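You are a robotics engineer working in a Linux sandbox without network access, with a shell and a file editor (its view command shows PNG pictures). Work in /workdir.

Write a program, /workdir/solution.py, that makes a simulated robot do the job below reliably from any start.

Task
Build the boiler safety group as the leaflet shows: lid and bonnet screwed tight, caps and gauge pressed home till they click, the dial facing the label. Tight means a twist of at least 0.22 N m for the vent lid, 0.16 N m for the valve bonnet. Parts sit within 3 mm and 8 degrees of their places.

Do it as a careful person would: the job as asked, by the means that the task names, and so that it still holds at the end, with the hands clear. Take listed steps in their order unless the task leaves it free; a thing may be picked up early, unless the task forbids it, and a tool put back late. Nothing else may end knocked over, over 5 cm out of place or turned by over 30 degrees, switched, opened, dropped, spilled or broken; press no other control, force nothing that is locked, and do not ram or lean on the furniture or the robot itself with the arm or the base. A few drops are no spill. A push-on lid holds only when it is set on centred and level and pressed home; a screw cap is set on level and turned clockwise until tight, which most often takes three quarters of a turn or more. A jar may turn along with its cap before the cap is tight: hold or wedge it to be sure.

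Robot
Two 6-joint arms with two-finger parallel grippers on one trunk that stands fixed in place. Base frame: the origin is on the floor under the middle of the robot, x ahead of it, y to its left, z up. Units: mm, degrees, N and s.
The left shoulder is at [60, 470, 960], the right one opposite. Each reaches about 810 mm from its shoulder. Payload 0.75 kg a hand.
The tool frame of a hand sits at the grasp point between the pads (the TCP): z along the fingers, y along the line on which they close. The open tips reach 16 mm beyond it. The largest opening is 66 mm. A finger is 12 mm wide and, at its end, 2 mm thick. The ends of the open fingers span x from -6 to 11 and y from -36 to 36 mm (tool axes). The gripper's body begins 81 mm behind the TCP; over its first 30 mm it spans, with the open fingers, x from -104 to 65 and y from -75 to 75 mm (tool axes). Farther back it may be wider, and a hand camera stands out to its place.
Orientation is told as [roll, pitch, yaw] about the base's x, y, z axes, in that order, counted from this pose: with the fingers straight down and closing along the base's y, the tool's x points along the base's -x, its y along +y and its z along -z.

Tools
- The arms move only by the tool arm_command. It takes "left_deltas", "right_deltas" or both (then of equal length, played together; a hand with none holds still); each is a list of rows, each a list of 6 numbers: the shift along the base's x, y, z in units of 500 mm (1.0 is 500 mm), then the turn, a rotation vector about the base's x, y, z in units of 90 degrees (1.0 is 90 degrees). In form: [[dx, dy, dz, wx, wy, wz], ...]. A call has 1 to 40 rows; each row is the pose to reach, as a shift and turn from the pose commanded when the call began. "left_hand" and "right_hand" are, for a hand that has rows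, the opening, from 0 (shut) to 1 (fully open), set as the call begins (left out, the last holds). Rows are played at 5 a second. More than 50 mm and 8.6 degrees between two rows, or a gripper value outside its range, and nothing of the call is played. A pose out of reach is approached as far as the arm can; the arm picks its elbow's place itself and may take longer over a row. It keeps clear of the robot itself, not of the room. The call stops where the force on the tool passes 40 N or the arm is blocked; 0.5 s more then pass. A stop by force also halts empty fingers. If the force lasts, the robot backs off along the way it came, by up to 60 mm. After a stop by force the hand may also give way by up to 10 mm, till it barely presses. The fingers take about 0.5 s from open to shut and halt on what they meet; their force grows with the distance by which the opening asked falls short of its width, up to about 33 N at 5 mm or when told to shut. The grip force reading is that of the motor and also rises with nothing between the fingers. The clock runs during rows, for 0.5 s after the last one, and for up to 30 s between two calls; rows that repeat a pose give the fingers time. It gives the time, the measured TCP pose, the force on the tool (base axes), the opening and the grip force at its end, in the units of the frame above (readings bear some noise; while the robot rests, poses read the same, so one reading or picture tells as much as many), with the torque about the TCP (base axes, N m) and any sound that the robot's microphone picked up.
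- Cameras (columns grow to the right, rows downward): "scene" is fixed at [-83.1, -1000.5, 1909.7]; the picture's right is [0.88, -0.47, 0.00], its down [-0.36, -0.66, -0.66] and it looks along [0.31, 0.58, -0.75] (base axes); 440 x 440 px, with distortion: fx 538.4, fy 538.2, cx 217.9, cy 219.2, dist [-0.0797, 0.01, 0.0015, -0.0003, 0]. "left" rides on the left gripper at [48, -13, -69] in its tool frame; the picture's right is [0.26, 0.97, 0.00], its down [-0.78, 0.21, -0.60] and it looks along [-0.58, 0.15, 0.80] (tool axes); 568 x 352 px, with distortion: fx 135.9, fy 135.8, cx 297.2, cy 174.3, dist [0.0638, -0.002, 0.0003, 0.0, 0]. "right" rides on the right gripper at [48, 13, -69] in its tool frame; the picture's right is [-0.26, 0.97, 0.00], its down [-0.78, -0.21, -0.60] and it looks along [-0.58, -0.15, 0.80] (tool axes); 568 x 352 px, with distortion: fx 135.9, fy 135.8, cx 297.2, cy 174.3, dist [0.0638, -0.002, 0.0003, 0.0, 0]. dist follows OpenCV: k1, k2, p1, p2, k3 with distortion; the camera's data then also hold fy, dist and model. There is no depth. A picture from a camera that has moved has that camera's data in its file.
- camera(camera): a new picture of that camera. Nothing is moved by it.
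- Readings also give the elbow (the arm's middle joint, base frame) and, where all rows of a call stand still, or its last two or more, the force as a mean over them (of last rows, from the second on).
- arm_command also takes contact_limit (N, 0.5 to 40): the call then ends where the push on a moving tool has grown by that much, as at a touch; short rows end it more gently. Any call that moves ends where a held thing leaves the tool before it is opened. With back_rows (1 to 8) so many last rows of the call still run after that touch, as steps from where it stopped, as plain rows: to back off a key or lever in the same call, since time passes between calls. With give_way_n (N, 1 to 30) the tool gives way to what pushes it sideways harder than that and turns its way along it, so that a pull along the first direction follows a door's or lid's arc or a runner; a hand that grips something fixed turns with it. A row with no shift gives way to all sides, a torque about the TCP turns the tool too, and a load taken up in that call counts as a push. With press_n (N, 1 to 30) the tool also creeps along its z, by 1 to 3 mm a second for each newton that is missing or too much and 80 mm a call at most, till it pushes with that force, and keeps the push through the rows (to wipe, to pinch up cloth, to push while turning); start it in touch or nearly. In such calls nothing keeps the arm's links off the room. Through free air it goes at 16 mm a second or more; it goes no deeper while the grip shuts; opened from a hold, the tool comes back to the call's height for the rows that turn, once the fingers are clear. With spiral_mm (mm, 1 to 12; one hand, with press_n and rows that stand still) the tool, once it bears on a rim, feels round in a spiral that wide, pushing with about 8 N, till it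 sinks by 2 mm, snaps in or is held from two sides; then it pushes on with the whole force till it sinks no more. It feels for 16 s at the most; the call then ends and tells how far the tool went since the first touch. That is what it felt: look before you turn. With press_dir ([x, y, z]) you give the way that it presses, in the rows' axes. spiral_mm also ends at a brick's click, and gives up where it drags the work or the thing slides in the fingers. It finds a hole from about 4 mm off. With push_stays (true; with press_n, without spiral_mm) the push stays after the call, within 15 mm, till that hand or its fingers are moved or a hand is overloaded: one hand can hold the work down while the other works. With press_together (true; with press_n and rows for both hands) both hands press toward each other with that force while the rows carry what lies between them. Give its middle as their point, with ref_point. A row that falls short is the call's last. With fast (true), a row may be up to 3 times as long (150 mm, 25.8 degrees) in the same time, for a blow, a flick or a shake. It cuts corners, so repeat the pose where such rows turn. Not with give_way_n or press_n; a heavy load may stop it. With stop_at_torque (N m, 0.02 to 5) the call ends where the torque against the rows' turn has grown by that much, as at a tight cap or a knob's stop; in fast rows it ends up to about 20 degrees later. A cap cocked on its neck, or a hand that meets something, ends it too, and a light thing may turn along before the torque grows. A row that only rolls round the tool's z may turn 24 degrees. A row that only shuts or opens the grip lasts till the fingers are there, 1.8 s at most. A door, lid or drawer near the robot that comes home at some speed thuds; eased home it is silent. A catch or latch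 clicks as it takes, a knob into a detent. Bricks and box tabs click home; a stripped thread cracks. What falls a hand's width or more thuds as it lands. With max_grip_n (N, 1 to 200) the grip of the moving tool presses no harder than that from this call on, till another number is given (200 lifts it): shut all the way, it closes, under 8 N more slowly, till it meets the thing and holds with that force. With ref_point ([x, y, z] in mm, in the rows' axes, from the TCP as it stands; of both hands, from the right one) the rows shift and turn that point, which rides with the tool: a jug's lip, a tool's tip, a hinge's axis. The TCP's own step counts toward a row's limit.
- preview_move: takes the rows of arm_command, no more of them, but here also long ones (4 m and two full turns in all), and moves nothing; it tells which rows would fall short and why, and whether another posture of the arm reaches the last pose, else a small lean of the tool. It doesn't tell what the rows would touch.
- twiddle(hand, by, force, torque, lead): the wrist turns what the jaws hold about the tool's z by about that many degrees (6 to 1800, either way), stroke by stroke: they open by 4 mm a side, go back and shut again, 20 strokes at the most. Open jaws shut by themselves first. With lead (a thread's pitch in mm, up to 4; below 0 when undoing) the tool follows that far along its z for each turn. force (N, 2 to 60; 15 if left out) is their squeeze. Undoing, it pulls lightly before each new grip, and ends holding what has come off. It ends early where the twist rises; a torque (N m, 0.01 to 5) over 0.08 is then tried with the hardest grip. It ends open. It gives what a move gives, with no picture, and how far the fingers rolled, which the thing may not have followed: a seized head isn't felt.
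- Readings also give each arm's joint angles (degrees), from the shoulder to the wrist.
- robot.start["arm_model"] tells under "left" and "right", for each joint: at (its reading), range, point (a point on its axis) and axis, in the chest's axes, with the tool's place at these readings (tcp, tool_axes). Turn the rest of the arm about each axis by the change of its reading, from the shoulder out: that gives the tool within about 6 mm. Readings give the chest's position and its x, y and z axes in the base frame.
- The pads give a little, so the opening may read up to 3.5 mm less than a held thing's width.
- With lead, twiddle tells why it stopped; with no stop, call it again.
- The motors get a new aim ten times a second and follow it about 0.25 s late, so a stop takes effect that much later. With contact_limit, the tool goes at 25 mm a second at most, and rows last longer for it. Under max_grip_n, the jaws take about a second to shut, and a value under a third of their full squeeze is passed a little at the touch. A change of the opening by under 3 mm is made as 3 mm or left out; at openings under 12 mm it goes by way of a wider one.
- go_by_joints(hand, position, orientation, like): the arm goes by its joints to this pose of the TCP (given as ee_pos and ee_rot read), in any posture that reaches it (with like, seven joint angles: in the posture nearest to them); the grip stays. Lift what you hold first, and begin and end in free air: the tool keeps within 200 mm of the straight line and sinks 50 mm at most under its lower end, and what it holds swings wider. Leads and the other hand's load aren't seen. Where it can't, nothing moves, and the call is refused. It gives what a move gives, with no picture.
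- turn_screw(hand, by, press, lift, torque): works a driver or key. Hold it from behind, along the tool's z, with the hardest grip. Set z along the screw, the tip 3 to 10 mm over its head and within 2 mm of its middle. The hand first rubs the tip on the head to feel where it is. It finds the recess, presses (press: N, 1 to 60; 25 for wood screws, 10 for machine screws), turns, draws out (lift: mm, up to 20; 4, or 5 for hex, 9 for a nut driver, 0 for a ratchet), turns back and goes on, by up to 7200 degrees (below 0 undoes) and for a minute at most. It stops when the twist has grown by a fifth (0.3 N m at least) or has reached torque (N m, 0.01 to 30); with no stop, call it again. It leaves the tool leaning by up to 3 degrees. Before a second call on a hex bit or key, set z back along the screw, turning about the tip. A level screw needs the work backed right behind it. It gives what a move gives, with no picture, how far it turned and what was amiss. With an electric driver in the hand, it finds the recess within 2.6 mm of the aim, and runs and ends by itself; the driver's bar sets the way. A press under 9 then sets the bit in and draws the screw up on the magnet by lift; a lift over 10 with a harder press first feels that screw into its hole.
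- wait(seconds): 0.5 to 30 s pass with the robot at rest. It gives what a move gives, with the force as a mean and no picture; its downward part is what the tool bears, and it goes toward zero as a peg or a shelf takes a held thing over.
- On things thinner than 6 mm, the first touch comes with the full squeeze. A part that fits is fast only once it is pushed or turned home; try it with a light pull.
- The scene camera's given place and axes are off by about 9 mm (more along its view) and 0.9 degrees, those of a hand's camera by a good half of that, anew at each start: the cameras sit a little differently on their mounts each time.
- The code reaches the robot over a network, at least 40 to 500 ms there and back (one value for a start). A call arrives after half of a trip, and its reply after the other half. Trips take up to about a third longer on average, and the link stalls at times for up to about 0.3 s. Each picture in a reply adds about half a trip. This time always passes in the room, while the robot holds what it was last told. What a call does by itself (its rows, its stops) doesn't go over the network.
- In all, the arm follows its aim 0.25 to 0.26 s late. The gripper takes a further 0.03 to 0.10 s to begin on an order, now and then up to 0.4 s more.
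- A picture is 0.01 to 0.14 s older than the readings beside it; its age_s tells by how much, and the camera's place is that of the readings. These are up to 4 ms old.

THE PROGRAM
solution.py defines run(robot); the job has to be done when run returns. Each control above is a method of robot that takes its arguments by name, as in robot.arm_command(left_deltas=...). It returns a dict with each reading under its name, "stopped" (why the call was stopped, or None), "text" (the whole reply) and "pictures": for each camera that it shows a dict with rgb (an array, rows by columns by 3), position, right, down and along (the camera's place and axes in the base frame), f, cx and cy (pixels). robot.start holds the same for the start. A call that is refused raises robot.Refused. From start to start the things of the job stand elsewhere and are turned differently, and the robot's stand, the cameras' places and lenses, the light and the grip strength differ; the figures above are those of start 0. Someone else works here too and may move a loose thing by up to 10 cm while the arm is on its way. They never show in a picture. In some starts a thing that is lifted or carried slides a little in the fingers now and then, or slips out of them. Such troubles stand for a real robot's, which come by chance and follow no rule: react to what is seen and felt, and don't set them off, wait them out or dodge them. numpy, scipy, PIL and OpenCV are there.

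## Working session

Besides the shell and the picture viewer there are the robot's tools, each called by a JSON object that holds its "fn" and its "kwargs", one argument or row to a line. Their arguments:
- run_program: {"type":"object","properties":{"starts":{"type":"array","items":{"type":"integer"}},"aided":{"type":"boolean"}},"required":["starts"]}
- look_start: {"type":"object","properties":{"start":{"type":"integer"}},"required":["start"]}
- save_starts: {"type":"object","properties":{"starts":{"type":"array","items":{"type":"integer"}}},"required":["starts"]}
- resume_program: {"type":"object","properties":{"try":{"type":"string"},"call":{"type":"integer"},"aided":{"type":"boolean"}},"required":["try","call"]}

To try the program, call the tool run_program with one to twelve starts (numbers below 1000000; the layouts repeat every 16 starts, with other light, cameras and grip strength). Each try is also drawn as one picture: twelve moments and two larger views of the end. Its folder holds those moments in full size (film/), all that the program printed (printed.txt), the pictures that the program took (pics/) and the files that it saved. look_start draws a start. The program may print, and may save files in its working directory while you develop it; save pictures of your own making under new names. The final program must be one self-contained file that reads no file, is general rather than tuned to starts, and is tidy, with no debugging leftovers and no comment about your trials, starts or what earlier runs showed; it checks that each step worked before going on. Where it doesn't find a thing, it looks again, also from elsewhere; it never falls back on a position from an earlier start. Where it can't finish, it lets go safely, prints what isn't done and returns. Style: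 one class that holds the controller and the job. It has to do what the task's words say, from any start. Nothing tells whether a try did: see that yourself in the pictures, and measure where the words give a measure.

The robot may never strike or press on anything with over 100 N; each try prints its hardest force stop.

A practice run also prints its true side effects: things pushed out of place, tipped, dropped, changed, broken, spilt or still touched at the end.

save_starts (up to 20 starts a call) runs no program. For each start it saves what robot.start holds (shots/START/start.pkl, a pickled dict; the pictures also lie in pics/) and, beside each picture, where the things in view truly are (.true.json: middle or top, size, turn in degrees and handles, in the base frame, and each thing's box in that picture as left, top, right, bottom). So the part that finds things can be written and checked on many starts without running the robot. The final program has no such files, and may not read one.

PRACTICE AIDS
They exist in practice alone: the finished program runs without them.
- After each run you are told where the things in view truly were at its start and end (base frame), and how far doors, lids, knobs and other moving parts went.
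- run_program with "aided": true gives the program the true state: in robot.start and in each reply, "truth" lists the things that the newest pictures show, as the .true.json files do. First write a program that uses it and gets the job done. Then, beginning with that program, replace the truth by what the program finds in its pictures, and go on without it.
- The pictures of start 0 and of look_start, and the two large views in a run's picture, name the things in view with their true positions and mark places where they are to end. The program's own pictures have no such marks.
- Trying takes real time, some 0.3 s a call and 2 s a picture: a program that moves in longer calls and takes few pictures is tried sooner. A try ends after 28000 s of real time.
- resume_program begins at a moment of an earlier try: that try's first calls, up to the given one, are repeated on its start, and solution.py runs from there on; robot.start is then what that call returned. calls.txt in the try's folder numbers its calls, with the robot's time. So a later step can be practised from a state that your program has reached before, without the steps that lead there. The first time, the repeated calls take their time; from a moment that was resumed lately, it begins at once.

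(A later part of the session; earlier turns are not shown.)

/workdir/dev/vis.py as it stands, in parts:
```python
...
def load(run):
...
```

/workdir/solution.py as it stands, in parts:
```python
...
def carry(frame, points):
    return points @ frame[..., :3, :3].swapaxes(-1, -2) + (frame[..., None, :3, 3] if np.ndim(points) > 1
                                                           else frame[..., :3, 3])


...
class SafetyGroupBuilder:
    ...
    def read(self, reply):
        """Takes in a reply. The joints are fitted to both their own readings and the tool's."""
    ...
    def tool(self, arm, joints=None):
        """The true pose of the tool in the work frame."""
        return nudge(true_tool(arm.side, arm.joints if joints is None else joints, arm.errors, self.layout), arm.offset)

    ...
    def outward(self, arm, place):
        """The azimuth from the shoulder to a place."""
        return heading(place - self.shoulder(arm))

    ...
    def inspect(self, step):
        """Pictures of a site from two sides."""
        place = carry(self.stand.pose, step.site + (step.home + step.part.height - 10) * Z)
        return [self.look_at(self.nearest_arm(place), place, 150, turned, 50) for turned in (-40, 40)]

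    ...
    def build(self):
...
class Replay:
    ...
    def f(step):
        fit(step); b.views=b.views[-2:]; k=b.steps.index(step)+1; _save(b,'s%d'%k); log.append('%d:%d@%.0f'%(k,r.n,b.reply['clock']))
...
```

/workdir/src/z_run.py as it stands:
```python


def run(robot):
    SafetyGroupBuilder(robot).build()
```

```bash
cd /workdir/dev; grep -h heard ../runs/035_*/notes.txt | sed 's/.*heard/heard/' | sort | uniq -c; grep -E 'gauge' ../runs/035_start160/notes.txt | cut -c1-200 | sed 's/ gauge//' | sed -n '1,75p'
```

```text
     27 heard: snap
538 1028 find (0.64 0.64 0.04 0.48)  |T [165.0 -66.0 12.0] err [1.0 1.1 -0.4] foot 0.0 tilt 90/90
540 1038 take right w 49.6 cost 97 lean 36 False score 0.55 [-0.7 -0.2 0.6]  |T [165.0 -66.0 12.0] err [0.2 1.1 0.0] foot 0.0 tilt 90/90
546 1048 shut [-0.4 0.6 1.2] [0.7 0.0 0.3] 48.4  |T [165.0 -65.0 12.0] err [0.2 0.1 0.0] foot 0.0 tilt 90/90
549 1054 load ([-0.3 0.3 0.6 0.5] 0.72 200) ([-0.3 0.3 0.7 0.4] 0.72 197)  |T [66.0 -198.0 44.0] err [3.4 -0.2 1.1] foot 32.0 tilt 90/90
557 1068 find (0.71 0.7 0.55 0.23)  |T [61.0 -201.0 12.0] err [4.7 -0.8 -0.1] foot 0.0 tilt 90/90
559 1080 take right w 49.6 cost 50 lean 40 False score 0.66 [0.4 -0.6 0.3]  |T [61.0 -201.0 12.0] err [4.9 -1.5 0.3] foot 0.0 tilt 90/90
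565 1090 shut [0.6 -0.1 1.3] [0.1 0.1 -1.2] 48.8  |T [61.0 -201.0 12.0] err [4.9 -1.5 0.3] foot 0.0 tilt 90/90
570 1101 load ([1.6 0.0 0.4 0.5] 0.51 231) ([1.7 0.0 0.4 0.5] 0.51 229)  |T [-2.0 1.0 133.0] err [-0.3 -0.4 1.0] foot 96.0 tilt 1/1
573 1104 load ([0.2 0.2 -0.3 0.0] 0.52 229) ([0.2 0.2 -0.4 -0.0] 0.52 229)  |T [0.0 0.0 115.0] err [-0.5 -0.1 0.9] foot 78.0 tilt 1/0
576 1108 aimed [-0.1 -0.6 76.4]  |T [0.0 -2.0 112.0] err [0.1 1.6 1.1] foot 75.0 tilt 1/0
577 1110 lower 68.5 [0.2 1.1 71.2] [-3.0 -2.0 2.0]  |T [1.0 0.0 106.0] err [-0.7 1.1 2.0] foot 69.0 tilt 1/0
578 1112 lower 60 [0.5 1.4 62.9] [-0.0 -1.0 3.0]  |T [1.0 0.0 98.0] err [-0.5 1.5 1.7] foot 61.0 tilt 1/0
585 1126 find (0.51)  |T [1.0 -1.0 97.0] err [-0.9 0.1 2.1] foot 60.0 tilt 0/1
587 1131 take right w 23.6 cost 4 lean 21 True score 0.60 [0.6 2.5 -1.7]  |T [1.0 -1.0 97.0] err [-0.5 1.0 0.5] foot 60.0 tilt 0/2
593 1142 shut [0.7 0.0 -1.6] [-0.2 -0.3 -0.4] 22.8  |T [1.0 -1.0 97.0] err [-0.5 1.0 0.5] foot 60.0 tilt 0/2
598 1151 load ([0.9 0.3 0.4 -0.1] 0.67 222) ([0.9 0.2 0.4 -0.1] 0.66 223)  |T [0.0 0.0 133.0] err [-1.3 0.3 1.0] foot 96.0 tilt 1/1
601 1153 load ([-0.5 1.3 0.0 -0.7] 0.65 211) ([-0.6 1.3 0.0 -0.8] 0.64 211)  |T [1.0 1.0 119.0] err [-1.1 0.5 1.1] foot 82.0 tilt 1/1
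605 1159 aimed [1.4 -0.6 80.8]  |T [3.0 -1.0 117.0] err [-0.4 0.0 0.6] foot 80.0 tilt 1/1
606 1161 lower 68.5 [3.0 2.5 72.3] [3.0 3.0 -2.0]  |T [3.0 2.0 109.0] err [-0.4 0.0 0.0] foot 71.0 tilt 3/1
607 1163 lower 60 [5.0 5.4 72.5] [-5.0 -5.0 12.0]  |T [5.0 5.0 109.0] err [-0.7 -0.8 0.1] foot 71.0 tilt 3/2
610 1165 load ([0.9 0.4 -0.8 1.0] 0.62 214) ([1.0 0.4 -0.8 1.2] 0.62 215)  |T [2.0 0.0 116.0] err [-1.6 0.2 0.7] foot 78.0 tilt 2/1
614 1170 aimed [-1.4 -2.2 75.4]  |T [0.0 -1.0 111.0] err [-1.1 -0.3 1.2] foot 74.0 tilt 2/1
615 1172 lower 68.5 [1.9 2.4 72.3] [6.0 6.0 -2.0]  |T [3.0 3.0 109.0] err [-1.3 -0.9 0.0] foot 72.0 tilt 3/1
616 1174 lower 60 [4.4 4.9 72.4] [1.0 1.0 13.0]  |T [5.0 5.0 109.0] err [-1.0 -1.2 0.1] foot 71.0 tilt 3/2
619 1176 load ([-0.2 0.0 0.2 -0.2] 0.65 205) ([-0.2 0.0 0.3 -0.2] 0.65 205)  |T [3.0 1.0 117.0] err [-2.1 -0.4 0.6] foot 80.0 tilt 2/0
621 1179 aimed [0.6 0.5 78.1]  |T [2.0 1.0 114.0] err [-1.3 -0.9 0.8] foot 77.0 tilt 2/0
622 1181 lower 68.5 [0.6 -0.2 72.2] [-4.0 -4.0 6.0]  |T [2.0 0.0 108.0] err [-0.5 -0.5 0.9] foot 71.0 tilt 2/0
623 1184 lower 60 [3.0 2.7 72.1] [1.0 -2.0 16.0]  |T [4.0 3.0 109.0] err [-0.5 -1.2 -0.2] foot 71.0 tilt 3/1
626 1185 load ([0.3 0.1 -0.2 0.4] 0.65 212) ([0.4 0.1 -0.2 0.5] 0.65 212)  |T [1.0 -2.0 116.0] err [-1.8 -0.1 1.0] foot 79.0 tilt 2/1
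630 1191 aimed [-3.2 -1.5 75.6]  |T [-2.0 -1.0 111.0] err [-0.7 0.1 1.4] foot 74.0 tilt 2/1
631 1192 lower 68.5 [1.5 3.2 72.7] [1.0 -0.0 3.0]  |T [1.0 3.0 109.0] err [-0.6 -0.2 0.4] foot 72.0 tilt 2/0
632 1195 lower 60 [3.5 4.6 72.5] [0.0 -1.0 14.0]  |T [3.0 5.0 109.0] err [-1.0 -1.3 0.1] foot 71.0 tilt 3/1
635 1196 load ([-0.2 0.4 -0.0 -0.3] 0.67 211) ([-0.3 0.3 -0.0 -0.4] 0.67 211)  |T [1.0 0.0 117.0] err [-2.4 0.2 1.2] foot 80.0 tilt 2/0
639 1202 aimed [-0.1 0.7 79.9]  |T [1.0 1.0 116.0] err [-1.0 -0.5 0.6] foot 78.0 tilt 2/0
640 1204 lower 68.5 [1.0 1.5 72.8] [-4.0 -6.0 6.0]  |T [2.0 3.0 109.0] err [-1.1 -0.8 0.6] foot 71.0 tilt 3/0
641 1206 lower 60 [2.9 4.8 73.0] [-1.0 -3.0 12.0]  |T [4.0 6.0 109.0] err [-1.4 -1.2 0.6] foot 71.0 tilt 3/1
644 1208 load ([-0.3 -0.2 0.2 -0.2] 0.62 204) ([-0.3 -0.2 0.2 -0.3] 0.62 205)  |T [0.0 1.0 116.0] err [-1.6 0.2 0.7] foot 78.0 tilt 2/0
648 1213 aimed [2.0 -0.7 82.9]  |T [3.0 -1.0 119.0] err [-1.0 -0.1 0.6] foot 82.0 tilt 2/0
649 1215 lower 68.5 [4.0 1.2 72.8] [1.0 -0.0 9.0]  |T [5.0 0.0 108.0] err [-1.3 -0.4 1.5] foot 71.0 tilt 3/1
650 1218 lower 60 [6.0 3.3 72.6] [-4.0 -4.0 16.0]  |T [6.0 2.0 109.0] err [-0.8 -0.7 0.3] foot 71.0 tilt 3/2
653 1219 load ([0.5 0.8 -0.4 0.5] 0.6 213) ([0.5 0.8 -0.4 0.5] 0.6 213)  |T [2.0 1.0 115.0] err [-2.4 -0.6 0.9] foot 77.0 tilt 3/1
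657 1225 aimed [-1.4 -1.1 74.7]  |T [0.0 0.0 110.0] err [-0.7 -0.7 1.5] foot 73.0 tilt 2/1
658 1226 lower 68.5 [0.6 1.3 72.4] [6.0 6.0 -1.0]  |T [2.0 2.0 108.0] err [-1.3 -1.0 1.1] foot 71.0 tilt 3/0
659 1228 lower 60 [1.7 3.5 72.2] [-4.0 -4.0 14.0]  |T [2.0 3.0 109.0] err [-0.5 -0.3 -0.1] foot 71.0 tilt 3/1
662 1230 load ([2.1 0.1 -1.2 3.1] 0.68 216) ([2.3 0.1 -1.3 3.5] 0.68 214)  |T [0.0 0.0 116.0] err [-1.7 0.6 0.7] foot 77.0 tilt 4/3
666 1236 aimed [0.5 2.5 74.6]  |T [2.0 5.0 111.0] err [-1.0 0.1 0.2] foot 72.0 tilt 4/3
667 1238 lower 68.5 [-0.3 0.2 72.2] [7.0 6.0 -2.0]  |T [2.0 2.0 109.0] err [-1.0 -0.8 -0.0] foot 71.0 tilt 2/0
668 1240 lower 60 [0.9 1.9 72.4] [-2.0 -3.0 11.0]  |T [3.0 3.0 109.0] err [-1.1 -0.7 0.1] foot 71.0 tilt 3/1
671 1241 load ([0.3 0.5 -0.1 0.3] 0.66 215) ([0.4 0.6 -0.2 0.4] 0.66 217)  |T [1.0 -1.0 118.0] err [-2.3 -0.4 1.5] foot 81.0 tilt 3/0
675 1247 aimed [-1.4 -1.1 75.3]  |T [0.0 0.0 111.0] err [-1.4 -1.3 1.0] foot 74.0 tilt 3/0
676 1249 lower 68.5 [-0.7 0.1 66.7] [1.0 1.0 1.0]  |T [-1.0 0.0 103.0] err [-0.8 -1.0 0.5] foot 65.0 tilt 3/0
677 1250 lower 60 [-0.4 0.7 61.8] [-3.0 -2.0 5.0]  |T [0.0 0.0 97.0] err [-1.3 -0.8 1.5] foot 61.0 tilt 3/0
678 1252 press 6 [-1.2 -0.6 60.6] [0.0 0.0 12.0] 0  |T [0.0 0.0 97.0] err [-0.7 -1.1 0.4] foot 60.0 tilt 2/1
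679 1254 press 10 [-1.0 -0.4 59.6] [-0.0 -1.0 16.0] 1  |T [0.0 0.0 96.0] err [-0.4 -1.1 0.4] foot 59.0 tilt 2/1 heard: snap
684 1258 seat (59.2 0.59 224) (59.3 0.58 225) (59.4 0.6 223) (59.4 0.54 222) [-1.2 -0.1 0.4 -0.2 1.7 -2.2]  |T [1.0 0.0 96.0] err [-0.4 0.2 0.2] foot 59.0 tilt 0/2
```

```bash
cd /workdir/dev; cat > rp.py <<'E'
import sys,os,pickle,inspect
d='/workdir/runs/'+sys.argv[1]; src=open(d+'/solution.py').read(); os.makedirs('/tmp/rp'+sys.argv[1],exist_ok=True); os.chdir('/tmp/rp'+sys.argv[1])
exec(src); SafetyGroupBuilder.note=lambda *a,**k:None
R=Replay(d+'/log.pkl'); b=SafetyGroupBuilder(R); out=[]; fo=b.follow
def follow(arm,path,**k):
    q0,p0=arm.joints.copy(),arm.play.copy(); who=[f.function for f in inspect.stack(0)[1:4]]; r=fo(arm,path,**k)
    pt=arm.load.grip[:3,3] if arm.load else 0*Z; T=b.tool(arm,arm.joints+np.vstack([np.zeros(6),.01*np.eye(6)])); P=np.array([carry(t,pt) for t in T])
    out.append(dict(n=R.n,who=who,side=arm.side,load=arm.load and arm.load.name,q0=q0,p0=p0,goal=path[-1],q1=arm.joints.copy(),cmd=b.last,J=(P[1:]-P[0])/.01,foot=P[0],force=arm.force,k=k,rows=len(path),path=path,out=b.outward(arm,P[0]))); return r
b.follow=follow; se=b.send
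def send(arm,c,*a,**k): b.last=c[-1]; return se(arm,c,*a,**k)
b.send=send
try: b.build()
except StopIteration as e: print(e)
pickle.dump(out,open('/workdir/dev/mv_'+sys.argv[1]+'.pkl','wb')); print(len(out))
E
(for s in 160 162 164 172; do python rp.py 035_start$s; done > o1.txt 2>&1) & (for s in 161 165 167 174; do python rp.py 035_start$s; done > o2.txt 2>&1); wait; cat o1.txt o2.txt
```

```text
Still running in the background as job /tmp/bash_jobs.1000/2dc2c12c5104 (pid 6649).
```

```bash
cd /workdir; wc -l src/*.py; cat dev/mk.py; tail -3 dev/o1.txt dev/o2.txt; ls dev/*.pkl
```

```text
  173 src/a_math.py
   70 src/b_shapes.py
  277 src/c_edges.py
  135 src/d_parts.py
  132 src/e_find.py
  373 src/k_robot.py
   78 src/l_find.py
   86 src/m_plan.py
  323 src/n_job.py
    4 src/z_run.py
 1651 total
import glob,sys
def source(files=None): return ''.join(open(f).read() for f in sorted(glob.glob('/workdir/src/[a-y]_*.py')))
if __name__=='__main__':
    s=source()
    for f in sys.argv[1:] or ['/workdir/src/z_run.py']: s+=open(f).read()
    open('/workdir/solution.py','w').write(s)
dev/G.pkl
dev/P.pkl
dev/S.pkl
dev/V.pkl
dev/cams.pkl
dev/fing.pkl
dev/mounts.pkl
dev/mv_035_start160.pkl
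dev/mv_035_start161.pkl
dev/mv_035_start162.pkl
dev/mv_035_start164.pkl
dev/mv_035_start165.pkl
dev/mv_035_start167.pkl
dev/mv_035_start172.pkl
dev/mv_035_start174.pkl
dev/rows.pkl
dev/standp.pkl
dev/standviews.pkl
dev/surv.pkltail: option used in invalid context -- 3
```

```bash
cd /workdir; cat src/k_robot.py
```

```text
# ------------------------------------------------------------------------------------------------- the builder

class Trouble(Exception):
    """A step did not work out."""


class SafetyGroupBuilder:
    TRAVEL_HEIGHT = 215.
    MODEL_NOISE = variance(.45, .1)
    SURVEY_PLACES = ((120, 450), (150, 250), (130, 60), (-120, 120), (-120, 400))

    def __init__(self, robot):
        self.robot = robot
        self.arms = [Item(side=side, sign=sign, errors=np.zeros(20), offset=np.zeros(6), play=np.zeros(6), load=None,
                          balance=np.array([5.15, .01, -.27]), mount=None, rays=None)
                     for side, sign in (('left', 1), ('right', -1))]
        self.layout = self.rough_layout = np.array([480., 0, 732, 0])
        self.clicks, self.watcher = 0, None
        self.read(robot.start)
        for arm in self.arms:
            arm.drawn_mount = invert(self.read_tool(arm)) @ self.read_camera(robot.start['pictures'][arm.side])
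        self.prior = np.diag(np.r_[80, 80, 4, 15, ARM_ERROR_SPREAD, ARM_ERROR_SPREAD] ** -2.)
        self.doubt = np.linalg.inv(self.prior)
        self.sightings, self.views = [], []
        self.stand, self.stand_pushed = Item(**vars(STAND)), False
        self.parts = {part.name: part for part in make_parts()}
        self.steps = [Item(part=self.parts[name], site=site, mouth=mouth, rest=rest, home=home, twist=TWISTS.get(name),
                           pushed=name in PUSH_FITS, reached=False, clicked=False, turned=0, done=False)
                      for name, site, mouth, rest, home in STEPS]

    # ------------------------------------------------------------------------------------------------ readings

    def read(self, reply):
        """Takes in a reply. The joints are fitted to both their own readings and the tool's."""
        self.reply = reply
        self.clicks += 'snap' in reply['text']
        for arm in self.arms:
            joints = np.delete(reply[arm.side + '_joint angles'], 2) * [-arm.sign, 1, 1, -arm.sign, 1, -arm.sign]
            axes = Rotation.from_euler('xyz', reply[arm.side + '_ee_rot'], degrees=True).as_matrix() * [-1, 1, -1]
            tools = links(joints + np.vstack([np.zeros(6), .01 * np.eye(6)]))[-1]
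            weight = np.repeat([.15, 1], 3)
            slope = gap(tools[1:], tools[0]) / .01 * weight
            miss = gap(pose(reply[arm.side + '_ee_pos'] - SHOULDERS[arm.side], axes), tools[0]) * weight
            arm.joints = joints + np.linalg.solve(slope @ slope.T + np.eye(6), slope @ miss)
            arm.opening, arm.twist = reply[arm.side + '_gripper_width'], reply[arm.side + '_wrist_torque'][2]
            arm.force = reply[arm.side + '_force'] @ spin(2, self.layout[3])[:3, :3]

    @staticmethod
    def read_tool(arm):
        return pose(SHOULDERS[arm.side]) @ links(arm.joints)[-1]

    @staticmethod
    def read_camera(picture):
        left, _, right = np.linalg.svd(np.c_[picture['right'], picture['down'], picture['along']])
        return pose(picture['position'], left @ right)

    def tool(self, arm, joints=None):
        """The true pose of the tool in the work frame."""
        return nudge(true_tool(arm.side, arm.joints if joints is None else joints, arm.errors, self.layout), arm.offset)

    def joints_at(self, arm, tool, least_bend=0):
        shoulder, tip = arm_frames(arm.side, arm.errors, self.layout)
        tool = invert(shoulder) @ nudge(tool, -arm.offset) @ invert(tip)
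        return joints_for(tool, arm.errors[12:14], least_bend) - arm.errors[:6]

    def joints_near(self, arm, tool):
        """Joint positions for a pose, pulled in where it is out of reach."""
        return np.clip(self.joints_at(arm, tool, JOINT_LOW[2] - 2 - ELBOW_BEND), JOINT_LOW - 4, JOINT_HIGH + .5)

    def shoulder(self, arm):
        return arm_frames(arm.side, arm.errors, self.layout)[0][:3, 3]

    def outward(self, arm, place):
        """The azimuth from the shoulder to a place."""
        return heading(place - self.shoulder(arm))

    # -------------------------------------------------------------------------------------------------- moving

    @staticmethod
    def stride(path, step, turn_step):
        """The length of each leg of a joint path, in steps of the given shift or turn."""
        tools = links(path)[-1]
        moves = gap(tools[1:], tools[:-1])
        return np.maximum(np.linalg.norm(moves[:, :3], axis=1) / step, np.linalg.norm(moves[:, 3:], axis=1) / turn_step)

    def send(self, arm, commands, opening=None, **options):
        """Plays joint commands, given without sag, as rows. Returns whether all of them were played."""
        commands = np.vstack([arm.joints + arm.play, commands])
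        parts = np.ceil(self.stride(commands, 45, 7.8) / (3 if options.get('fast') else 1) + 1e-9).astype(int)
        commands = np.vstack([np.linspace(a, b, n + 1)[1:] for a, b, n in zip(commands, commands[1:], parts)])
        for first in range(0, len(commands), 40):
            chunk = np.vstack([arm.joints + arm.play, commands[first:first + 40]])
            tools = links(chunk - joint_sag(np.vstack([arm.joints, chunk[1:]])))[-1]
            options[arm.side + '_deltas'] = (gap(tools[1:], tools[0]) / ([500] * 3 + [90] * 3)).tolist()
            if opening is not None:
                options[arm.side + '_hand'] = float(np.clip(opening / MAX_OPENING, 0, 1))
            try:
                self.read(self.robot.arm_command(**options))
            except self.robot.Refused as refusal:
                raise Trouble(f'a move was refused: {refusal}') from None
            arm.play = chunk[-1] - arm.joints
            if 'commanded pose is now the measured' in self.reply['text']:
                arm.play = joint_sag(arm.joints)
            if arm.load and arm.opening < 2.5:
                raise Trouble(f'the {arm.load.name} slipped out of the fingers')
            if self.reply['stopped']:
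                return False
        return True

    def follow(self, arm, path, hold=1, free=True, share=1, push=0, **options):
        """Follows joint positions, leading each joint by a share of its play and by what it yields under a push
        downward. In free air, what is left over is learnt."""
        band = joint_play(arm.joints)
        lead, place, commands = np.clip(arm.play / band, -1, 1), arm.joints, []
        for joints, band in zip(path, joint_play(path)):
            moves = abs(joints - place) > .02
            lead, place = np.where(moves, share * np.sign(joints - place), lead), np.where(moves, joints, place)
            commands.append(joints + lead * band)
        commands = np.array(commands + commands[-1:] * hold)
        if push:
            yielding = joint_torques(commands, -push * Z, links(commands)[-1][:, :3, 3]) / JOINT_STIFFNESS
            commands += yielding * np.minimum(np.arange(1, len(commands) + 1) / 3, 1)[:, None]
        done = self.send(arm, commands, **options)
        if done and free:
            arm.play = lead * band
        return done

    def paced(self, arm, path, step, turn_step):
        """Rows along a joint path that start and end gently."""
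        path = np.vstack([arm.joints, path])
        length = np.r_[0, np.cumsum(self.stride(path, step, turn_step) + 1e-9)]
        count = int(np.ceil(length[-1] + 1))
        pace = np.cumsum(np.minimum(np.minimum(np.arange(count) + .8, np.arange(count)[::-1] + .35), 1))
        return np.array([np.interp(pace / pace[-1] * length[-1], length, column) for column in path.T]).T

    def line(self, arm, start, goal):
        """Joint positions along a straight line."""
        return self.joints_near(arm, nudge(start, np.linspace(0, 1, 13)[1:, None] * gap(goal, start)))

    def slide(self, arm, goal, step=25, **options):
        """A straight move; step is the length of a row."""
        path = self.paced(arm, self.line(arm, self.tool(arm), goal), step, min(step / 2, 6))
        return self.follow(arm, path, **options)

    def travel(self, arm, goal, **options):
        """Up, across above everything on the board, and down."""
        start = self.tool(arm)
        moves = gap(goal, start)
        if np.linalg.norm(moves[:2]) < 25 and np.linalg.norm(moves[3:]) < 15:
            path = self.line(arm, start, goal)
        else:
            arm.offset = np.zeros(6)
            start = self.tool(arm)
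            above = [rise(max(self.TRAVEL_HEIGHT - tool[2, 3], 0)) @ tool for tool in (start, goal)]
            up, down = self.line(arm, start, above[0]), self.line(arm, goal, above[1])[::-1]
            across = self.tool(arm, np.linspace(up[-1], down[0], 25))
            across[:, 2, 3] = np.maximum(across[:, 2, 3], self.TRAVEL_HEIGHT)
            path = np.vstack([up, self.joints_near(arm, across), down, self.joints_near(arm, goal)])
        if not self.follow(arm, self.paced(arm, path, 55, 13), hold=2, fast=True, **options):
            raise Trouble(f'the {arm.side} arm was stopped on its way')

    def steer(self, arm, goal, point, tolerance, tries=4):
        """Trims a point of the tool toward its place in the goal pose. The joints stick, so it takes a few tries."""
        for _ in range(tries):
            miss = carry(goal, point) - carry(self.tool(arm), point)
            if np.hypot(*miss[:2]) < tolerance and abs(miss[2]) < 2 * tolerance:
                break
            miss[2] *= abs(miss[2]) > 1.2 * tolerance
            self.follow(arm, self.joints_near(arm, pose(miss) @ self.tool(arm))[None], share=.75)

    def set_fingers(self, arm, opening, rows=2, **options):
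        self.send(arm, np.tile(arm.joints + arm.play, (rows, 1)), opening, **options)

    def park_pose(self, arm):
        joints = np.array([-8. * arm.sign, -15, 112, 0, 80, 0])
        return self.tool(arm, joints)

    def park(self, arm):
        self.watcher = None
        if abs(self.joints_at(arm, self.park_pose(arm)) - arm.joints).max() > 5:
            self.travel(arm, self.park_pose(arm))

    def other(self, arm):
        return self.arms[arm is self.arms[0]]

    def make_way(self, arm):
        self.park(self.other(arm))

    # ------------------------------------------------------------------------------------------------- looking

    def snap(self, arm):
        """A picture from a hand's camera, placed as the arm's model says."""
        picture = self.robot.camera(camera=arm.side)['pictures'][arm.side]
        joints = joints_for(pose(-SHOULDERS[arm.side]) @ self.read_camera(picture) @ invert(arm.drawn_mount))
        arm.play, arm.joints = arm.play + arm.joints - joints, joints
        rgb = picture['rgb'].astype(np.float32)
        view = Item(arm=arm, rgb=rgb, joints=joints, opening=arm.opening, distortion=np.array(picture['dist'], float),
                    focal=np.array([picture['f'], picture['fy']]), centre=np.array([picture['cx'], picture['cy']]),
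                    hidden=np.zeros(rgb.shape[:2], np.uint8), shares=None)
        height, width = view.hidden.shape
        if arm.rays is None:
            arm.rays = sight_lines(view, mesh(np.arange(.5, height, 2), np.arange(.5, width, 2))[:, ::-1].copy())
        view.balance = arm.balance
        if arm.mount is None:
            arm.mount = camera_mount([view], arm.drawn_mount)
        view.camera = self.tool(arm) @ arm.mount
        covered = behind_fingers(arm.mount[:3, 3], arm.rays @ arm.mount[:3, :3].T, arm.opening)
        other = self.other(arm)
        seen_from = invert(self.tool(other)) @ view.camera
        if np.linalg.norm(seen_from[:3, 3]) < 400:
            rays = arm.rays @ seen_from[:3, :3].T
            covered |= behind_fingers(seen_from[:3, 3], rays, other.opening)
            covered |= np.isfinite(cast([Item(pose=np.eye(4), solids=HAND_BODY)], seen_from[:3, 3], rays)[0])
        view.hidden = cv2.dilate(np.kron(covered.reshape(height // 2, -1), np.ones((2, 2))).astype(np.uint8),
                                 np.ones((5, 5)))
        view.hidden[:3] = view.hidden[-3:] = view.hidden[:, :3] = view.hidden[:, -3:] = 1
        expected = cast(self.world()[:2], view.camera[:3, 3], arm.rays[::7] @ view.camera[:3, :3].T)[1]
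        board = (expected == MATERIAL['wood']) & (view.hidden[::2, ::2].ravel()[::7] == 0)
        if board.sum() > 80:
            arm.balance = view.balance = board_colour(log_colour(cv2.blur(rgb, (3, 3))[::2, ::2].reshape(-1, 3)[::7][board]))
        return view

    def world(self):
        """Everything whose place is known."""
        for arm in self.arms:
            if arm.load:
                arm.load.pose = self.tool(arm) @ arm.load.grip
        for part in self.fitted():
            part.pose = self.stand.pose @ part.seat
        return [BOARD, self.stand] + [part for part in self.parts.values() if part.pose is not None]

    def fitted(self):
        return [part for part in self.parts.values() if part.seat is not None]

    def camera_model(self, arm, joints):
        """Camera poses at the joint positions, and their derivatives by the layout and both arms' errors."""
        own = np.r_[:4, np.arange(20) + (4 if arm is self.arms[0] else 24)]
        values = np.r_[self.layout, arm.errors] + np.vstack([np.zeros(24), .01 * np.eye(24)])[:, None]
        cameras = true_tool(arm.side, joints, values[..., 4:], values[..., :4]) @ arm.mount
        slopes = np.zeros((len(joints), 6, 44))
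        slopes[..., own] = gap(cameras[1:], cameras[0]).transpose(1, 2, 0) / .01
        return cameras[0], slopes

    def calibrate(self):
        """Fits the stand's place and both arms' errors to all camera poses that were measured so far."""
        for _ in range(4 if len(self.sightings) < 8 else 1):
            values = np.r_[self.layout, self.arms[0].errors, self.arms[1].errors]
            firmness, pull = self.prior.copy(), self.prior @ (np.r_[self.rough_layout, np.zeros(40)] - values)
            for arm in self.arms:
                own = [sighting for sighting in self.sightings if sighting.side == arm.side]
                if not own:
                    continue
                cameras, slopes = self.camera_model(arm, np.array([sighting.joints for sighting in own]))
                for sighting, camera, slope in zip(own, cameras, slopes):
                    miss = gap(sighting.pose, camera)
                    weight = 1 / (1 + miss @ sighting.information @ miss / 30) if sighting.used else 1
                    firmness += weight * slope.T @ sighting.information @ slope
                    pull += weight * slope.T @ (sighting.pull + sighting.information @ miss)
            self.doubt = np.linalg.inv(firmness)
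            self.layout, self.arms[0].errors, self.arms[1].errors = np.split(values + self.doubt @ pull, [4, 24])
        self.sightings[-1].used = True

    def locate(self, view):
        """Finds a view's true camera pose from the board and the stand, and learns from it."""
        arm, world = view.arm, self.world()
        (camera,), (slope,) = self.camera_model(arm, view.joints[None])
        spread = slope @ self.doubt @ slope.T + self.MODEL_NOISE

        def measure(frame, radius):
            view.camera = frame
            found = []
            for body in (BOARD, self.stand):
                edges = contour(view, body, world, 2.5 if radius < 5 else 5)
                found.append((-edge_motion(edges, frame[:3, 3]), *find_edges(view, edges, radius)))
            return map(np.concatenate, zip(*found))
        rough = np.sqrt(np.trace(spread[3:, 3:])) > 1
        fit = align(camera, spread, measure, (30, 22, 16, 12, 8, 6, 4, 3, 2, 2) if rough else (5, 3, 2))
        view.camera, view.support = fit.pose, fit.support
        if fit.support * fit.count > (150 if rough else 40) and fit.support > .35:
            soften = np.linalg.inv(np.eye(6) + fit.information @ self.MODEL_NOISE)
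            self.sightings.append(Item(side=arm.side, joints=view.joints, pose=fit.pose, used=False,
                                       information=soften @ fit.information, pull=soften @ fit.pull))
            self.calibrate()
        elif rough:
            return False
        else:
            view.camera = camera
        arm.offset = gap(view.camera @ invert(arm.mount), true_tool(arm.side, view.joints, arm.errors, self.layout))
        self.views = self.views[-23:] + [view]
        return True

    def look(self, arm):
        view = self.snap(arm)
        if self.stand_pushed:
            fit_body(self.stand, [view], self.world(), variance([4, 4, .01], [.01, .01, 2]), (12, 8, 5, 3, 2))
            self.stand_pushed = False
        if not self.locate(view):
            raise Trouble('the stand is not where it was seen')
        return view

    def lookouts(self, arm, place, distances, azimuths):
        """Tool poses from which the camera looks past the fingers at a place, and how awkward each of them is."""
        azimuth, lean, ahead, distance = mesh(azimuths, range(-20, 71, 5), range(-5, 30, 5), distances).T
        tools = aim(place, self.outward(arm, place) + azimuth, lean)
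        sight = (tools @ spin(1, -ahead))[:, :3, 2]
        tools[:, :3, 3] += place - distance[:, None] * sight - carry(tools, arm.drawn_mount[:3, 3])
        points = carry(tools, np.vstack([finger_points(MAX_OPENING)[::3], hand_points(arm.sign)]))
        blocked = headroom(widened(heights(self.world() + [NEIGHBOURS]), 24), points) < 25
        joints = self.joints_at(arm, tools)
        cost = .7 * abs(ahead - 10) + .4 * (distance - distances[0]) + 1e3 * blocked + 500 * (joint_room(joints) < 4)
        return Item(tool=tools, joints=joints, azimuth=azimuth, sight=sight, slant=lean + ahead, cost=cost)

    def lookout(self, arm, place, distance, turned=0, slant=15):
        """The best tool pose to see a place from about that distance, side and slant."""
        found = self.lookouts(arm, place, distance + np.array([0, 40, 80]), turned + np.arange(-40, 41, 20))
        return found.tool[np.argmin(found.cost + abs(found.slant - slant) + .3 * abs(found.azimuth - turned))]

    def arm_points(self, arm, joints):
        """Points on the hand, and points along the forearm."""
        tool = self.tool(arm, joints)
        frames = links(joints)
        elbow, wrist = ((tool @ invert(frames[-1]) @ frames[k])[..., None, :3, 3] for k in (2, 4))
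        hand = carry(tool, np.vstack([finger_points(MAX_OPENING)[::7], hand_points(arm.sign)[::2]]))
        return hand, elbow + np.linspace(0, 1, 7)[:, None] * (wrist - elbow)

    def watch(self, arm, place):
        """Sets the other hand where its camera sees a place on the stand from the side of the working hand."""
        other, tool = self.other(arm), self.tool(arm)
        found = self.lookouts(other, place, [170, 200, 230, 270], np.arange(-60, 61, 10))
        skew = abs(angle_between(found.sight * [1, 1, 0], np.cross(Z, tool[:3, 1])) - 80)
        cost = found.cost + .6 * abs(found.slant - 58) + .5 * skew
        hand, forearm = (points.reshape(-1, 3) for points in
                         self.arm_points(arm, self.joints_at(arm, rise(np.array([-70, -35, 0, 30])) @ tool)))
        for k in np.argsort(cost)[:(cost < 300).sum()]:
            own_hand, own_forearm = self.arm_points(other, found.joints[k])
            if min(cdist(own_hand, hand).min() - 45, cdist(own_hand, forearm).min() - 80,
                   cdist(own_forearm, hand).min() - 80, cdist(own_forearm, forearm).min() - 120) > 0:
                self.travel(other, found.tool[k], opening=MAX_OPENING)
                self.watcher = other
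                return

    def look_at(self, arm, place, distance, turned=0, slant=15):
        self.make_way(arm)
        self.travel(arm, self.lookout(arm, np.asarray(place, float), distance, turned, slant), opening=MAX_OPENING)
        return self.look(arm)

    def find_bearings(self):
        """Finds the stand, calibrates both arms and their cameras against it and looks over the bench."""
        for arm in self.arms:
            self.park(arm)
        for arm in self.arms:
            views = []
            for shift in ((0, 60), (60, 0), (-60, 120), (0, -60)):
                self.travel(arm, self.lookout(arm, np.array([shift[0], arm.sign * shift[1], 0]), 320, slant=25), opening=MAX_OPENING)
                views.append(self.snap(arm))
                if not self.sightings:
                    found, score = find_stand(views[-1])
                    if score < .08:
                        continue
                    place = carry(pose(self.layout[:3]) @ spin(2, self.layout[3]), np.r_[found[:2], 0])
                    self.layout = self.rough_layout = np.r_[place, self.layout[3] + found[2]]
                if self.locate(views[-1]):
                    break
            else:
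                raise Trouble('the stand was not found')
            for x, y, distance, turned in ((0, 40, 230, 35), (40, 130, 260, -35), (30, 310, 250, 0)):
                views.append(self.look_at(arm, (x, arm.sign * y, 0), distance, arm.sign * turned))
                arm.mount = camera_mount(views, arm.drawn_mount)
                self.calibrate()
            for x, y in self.SURVEY_PLACES:
                self.look_at(arm, (x, arm.sign * y, 0), 260)
            self.park(arm)
```

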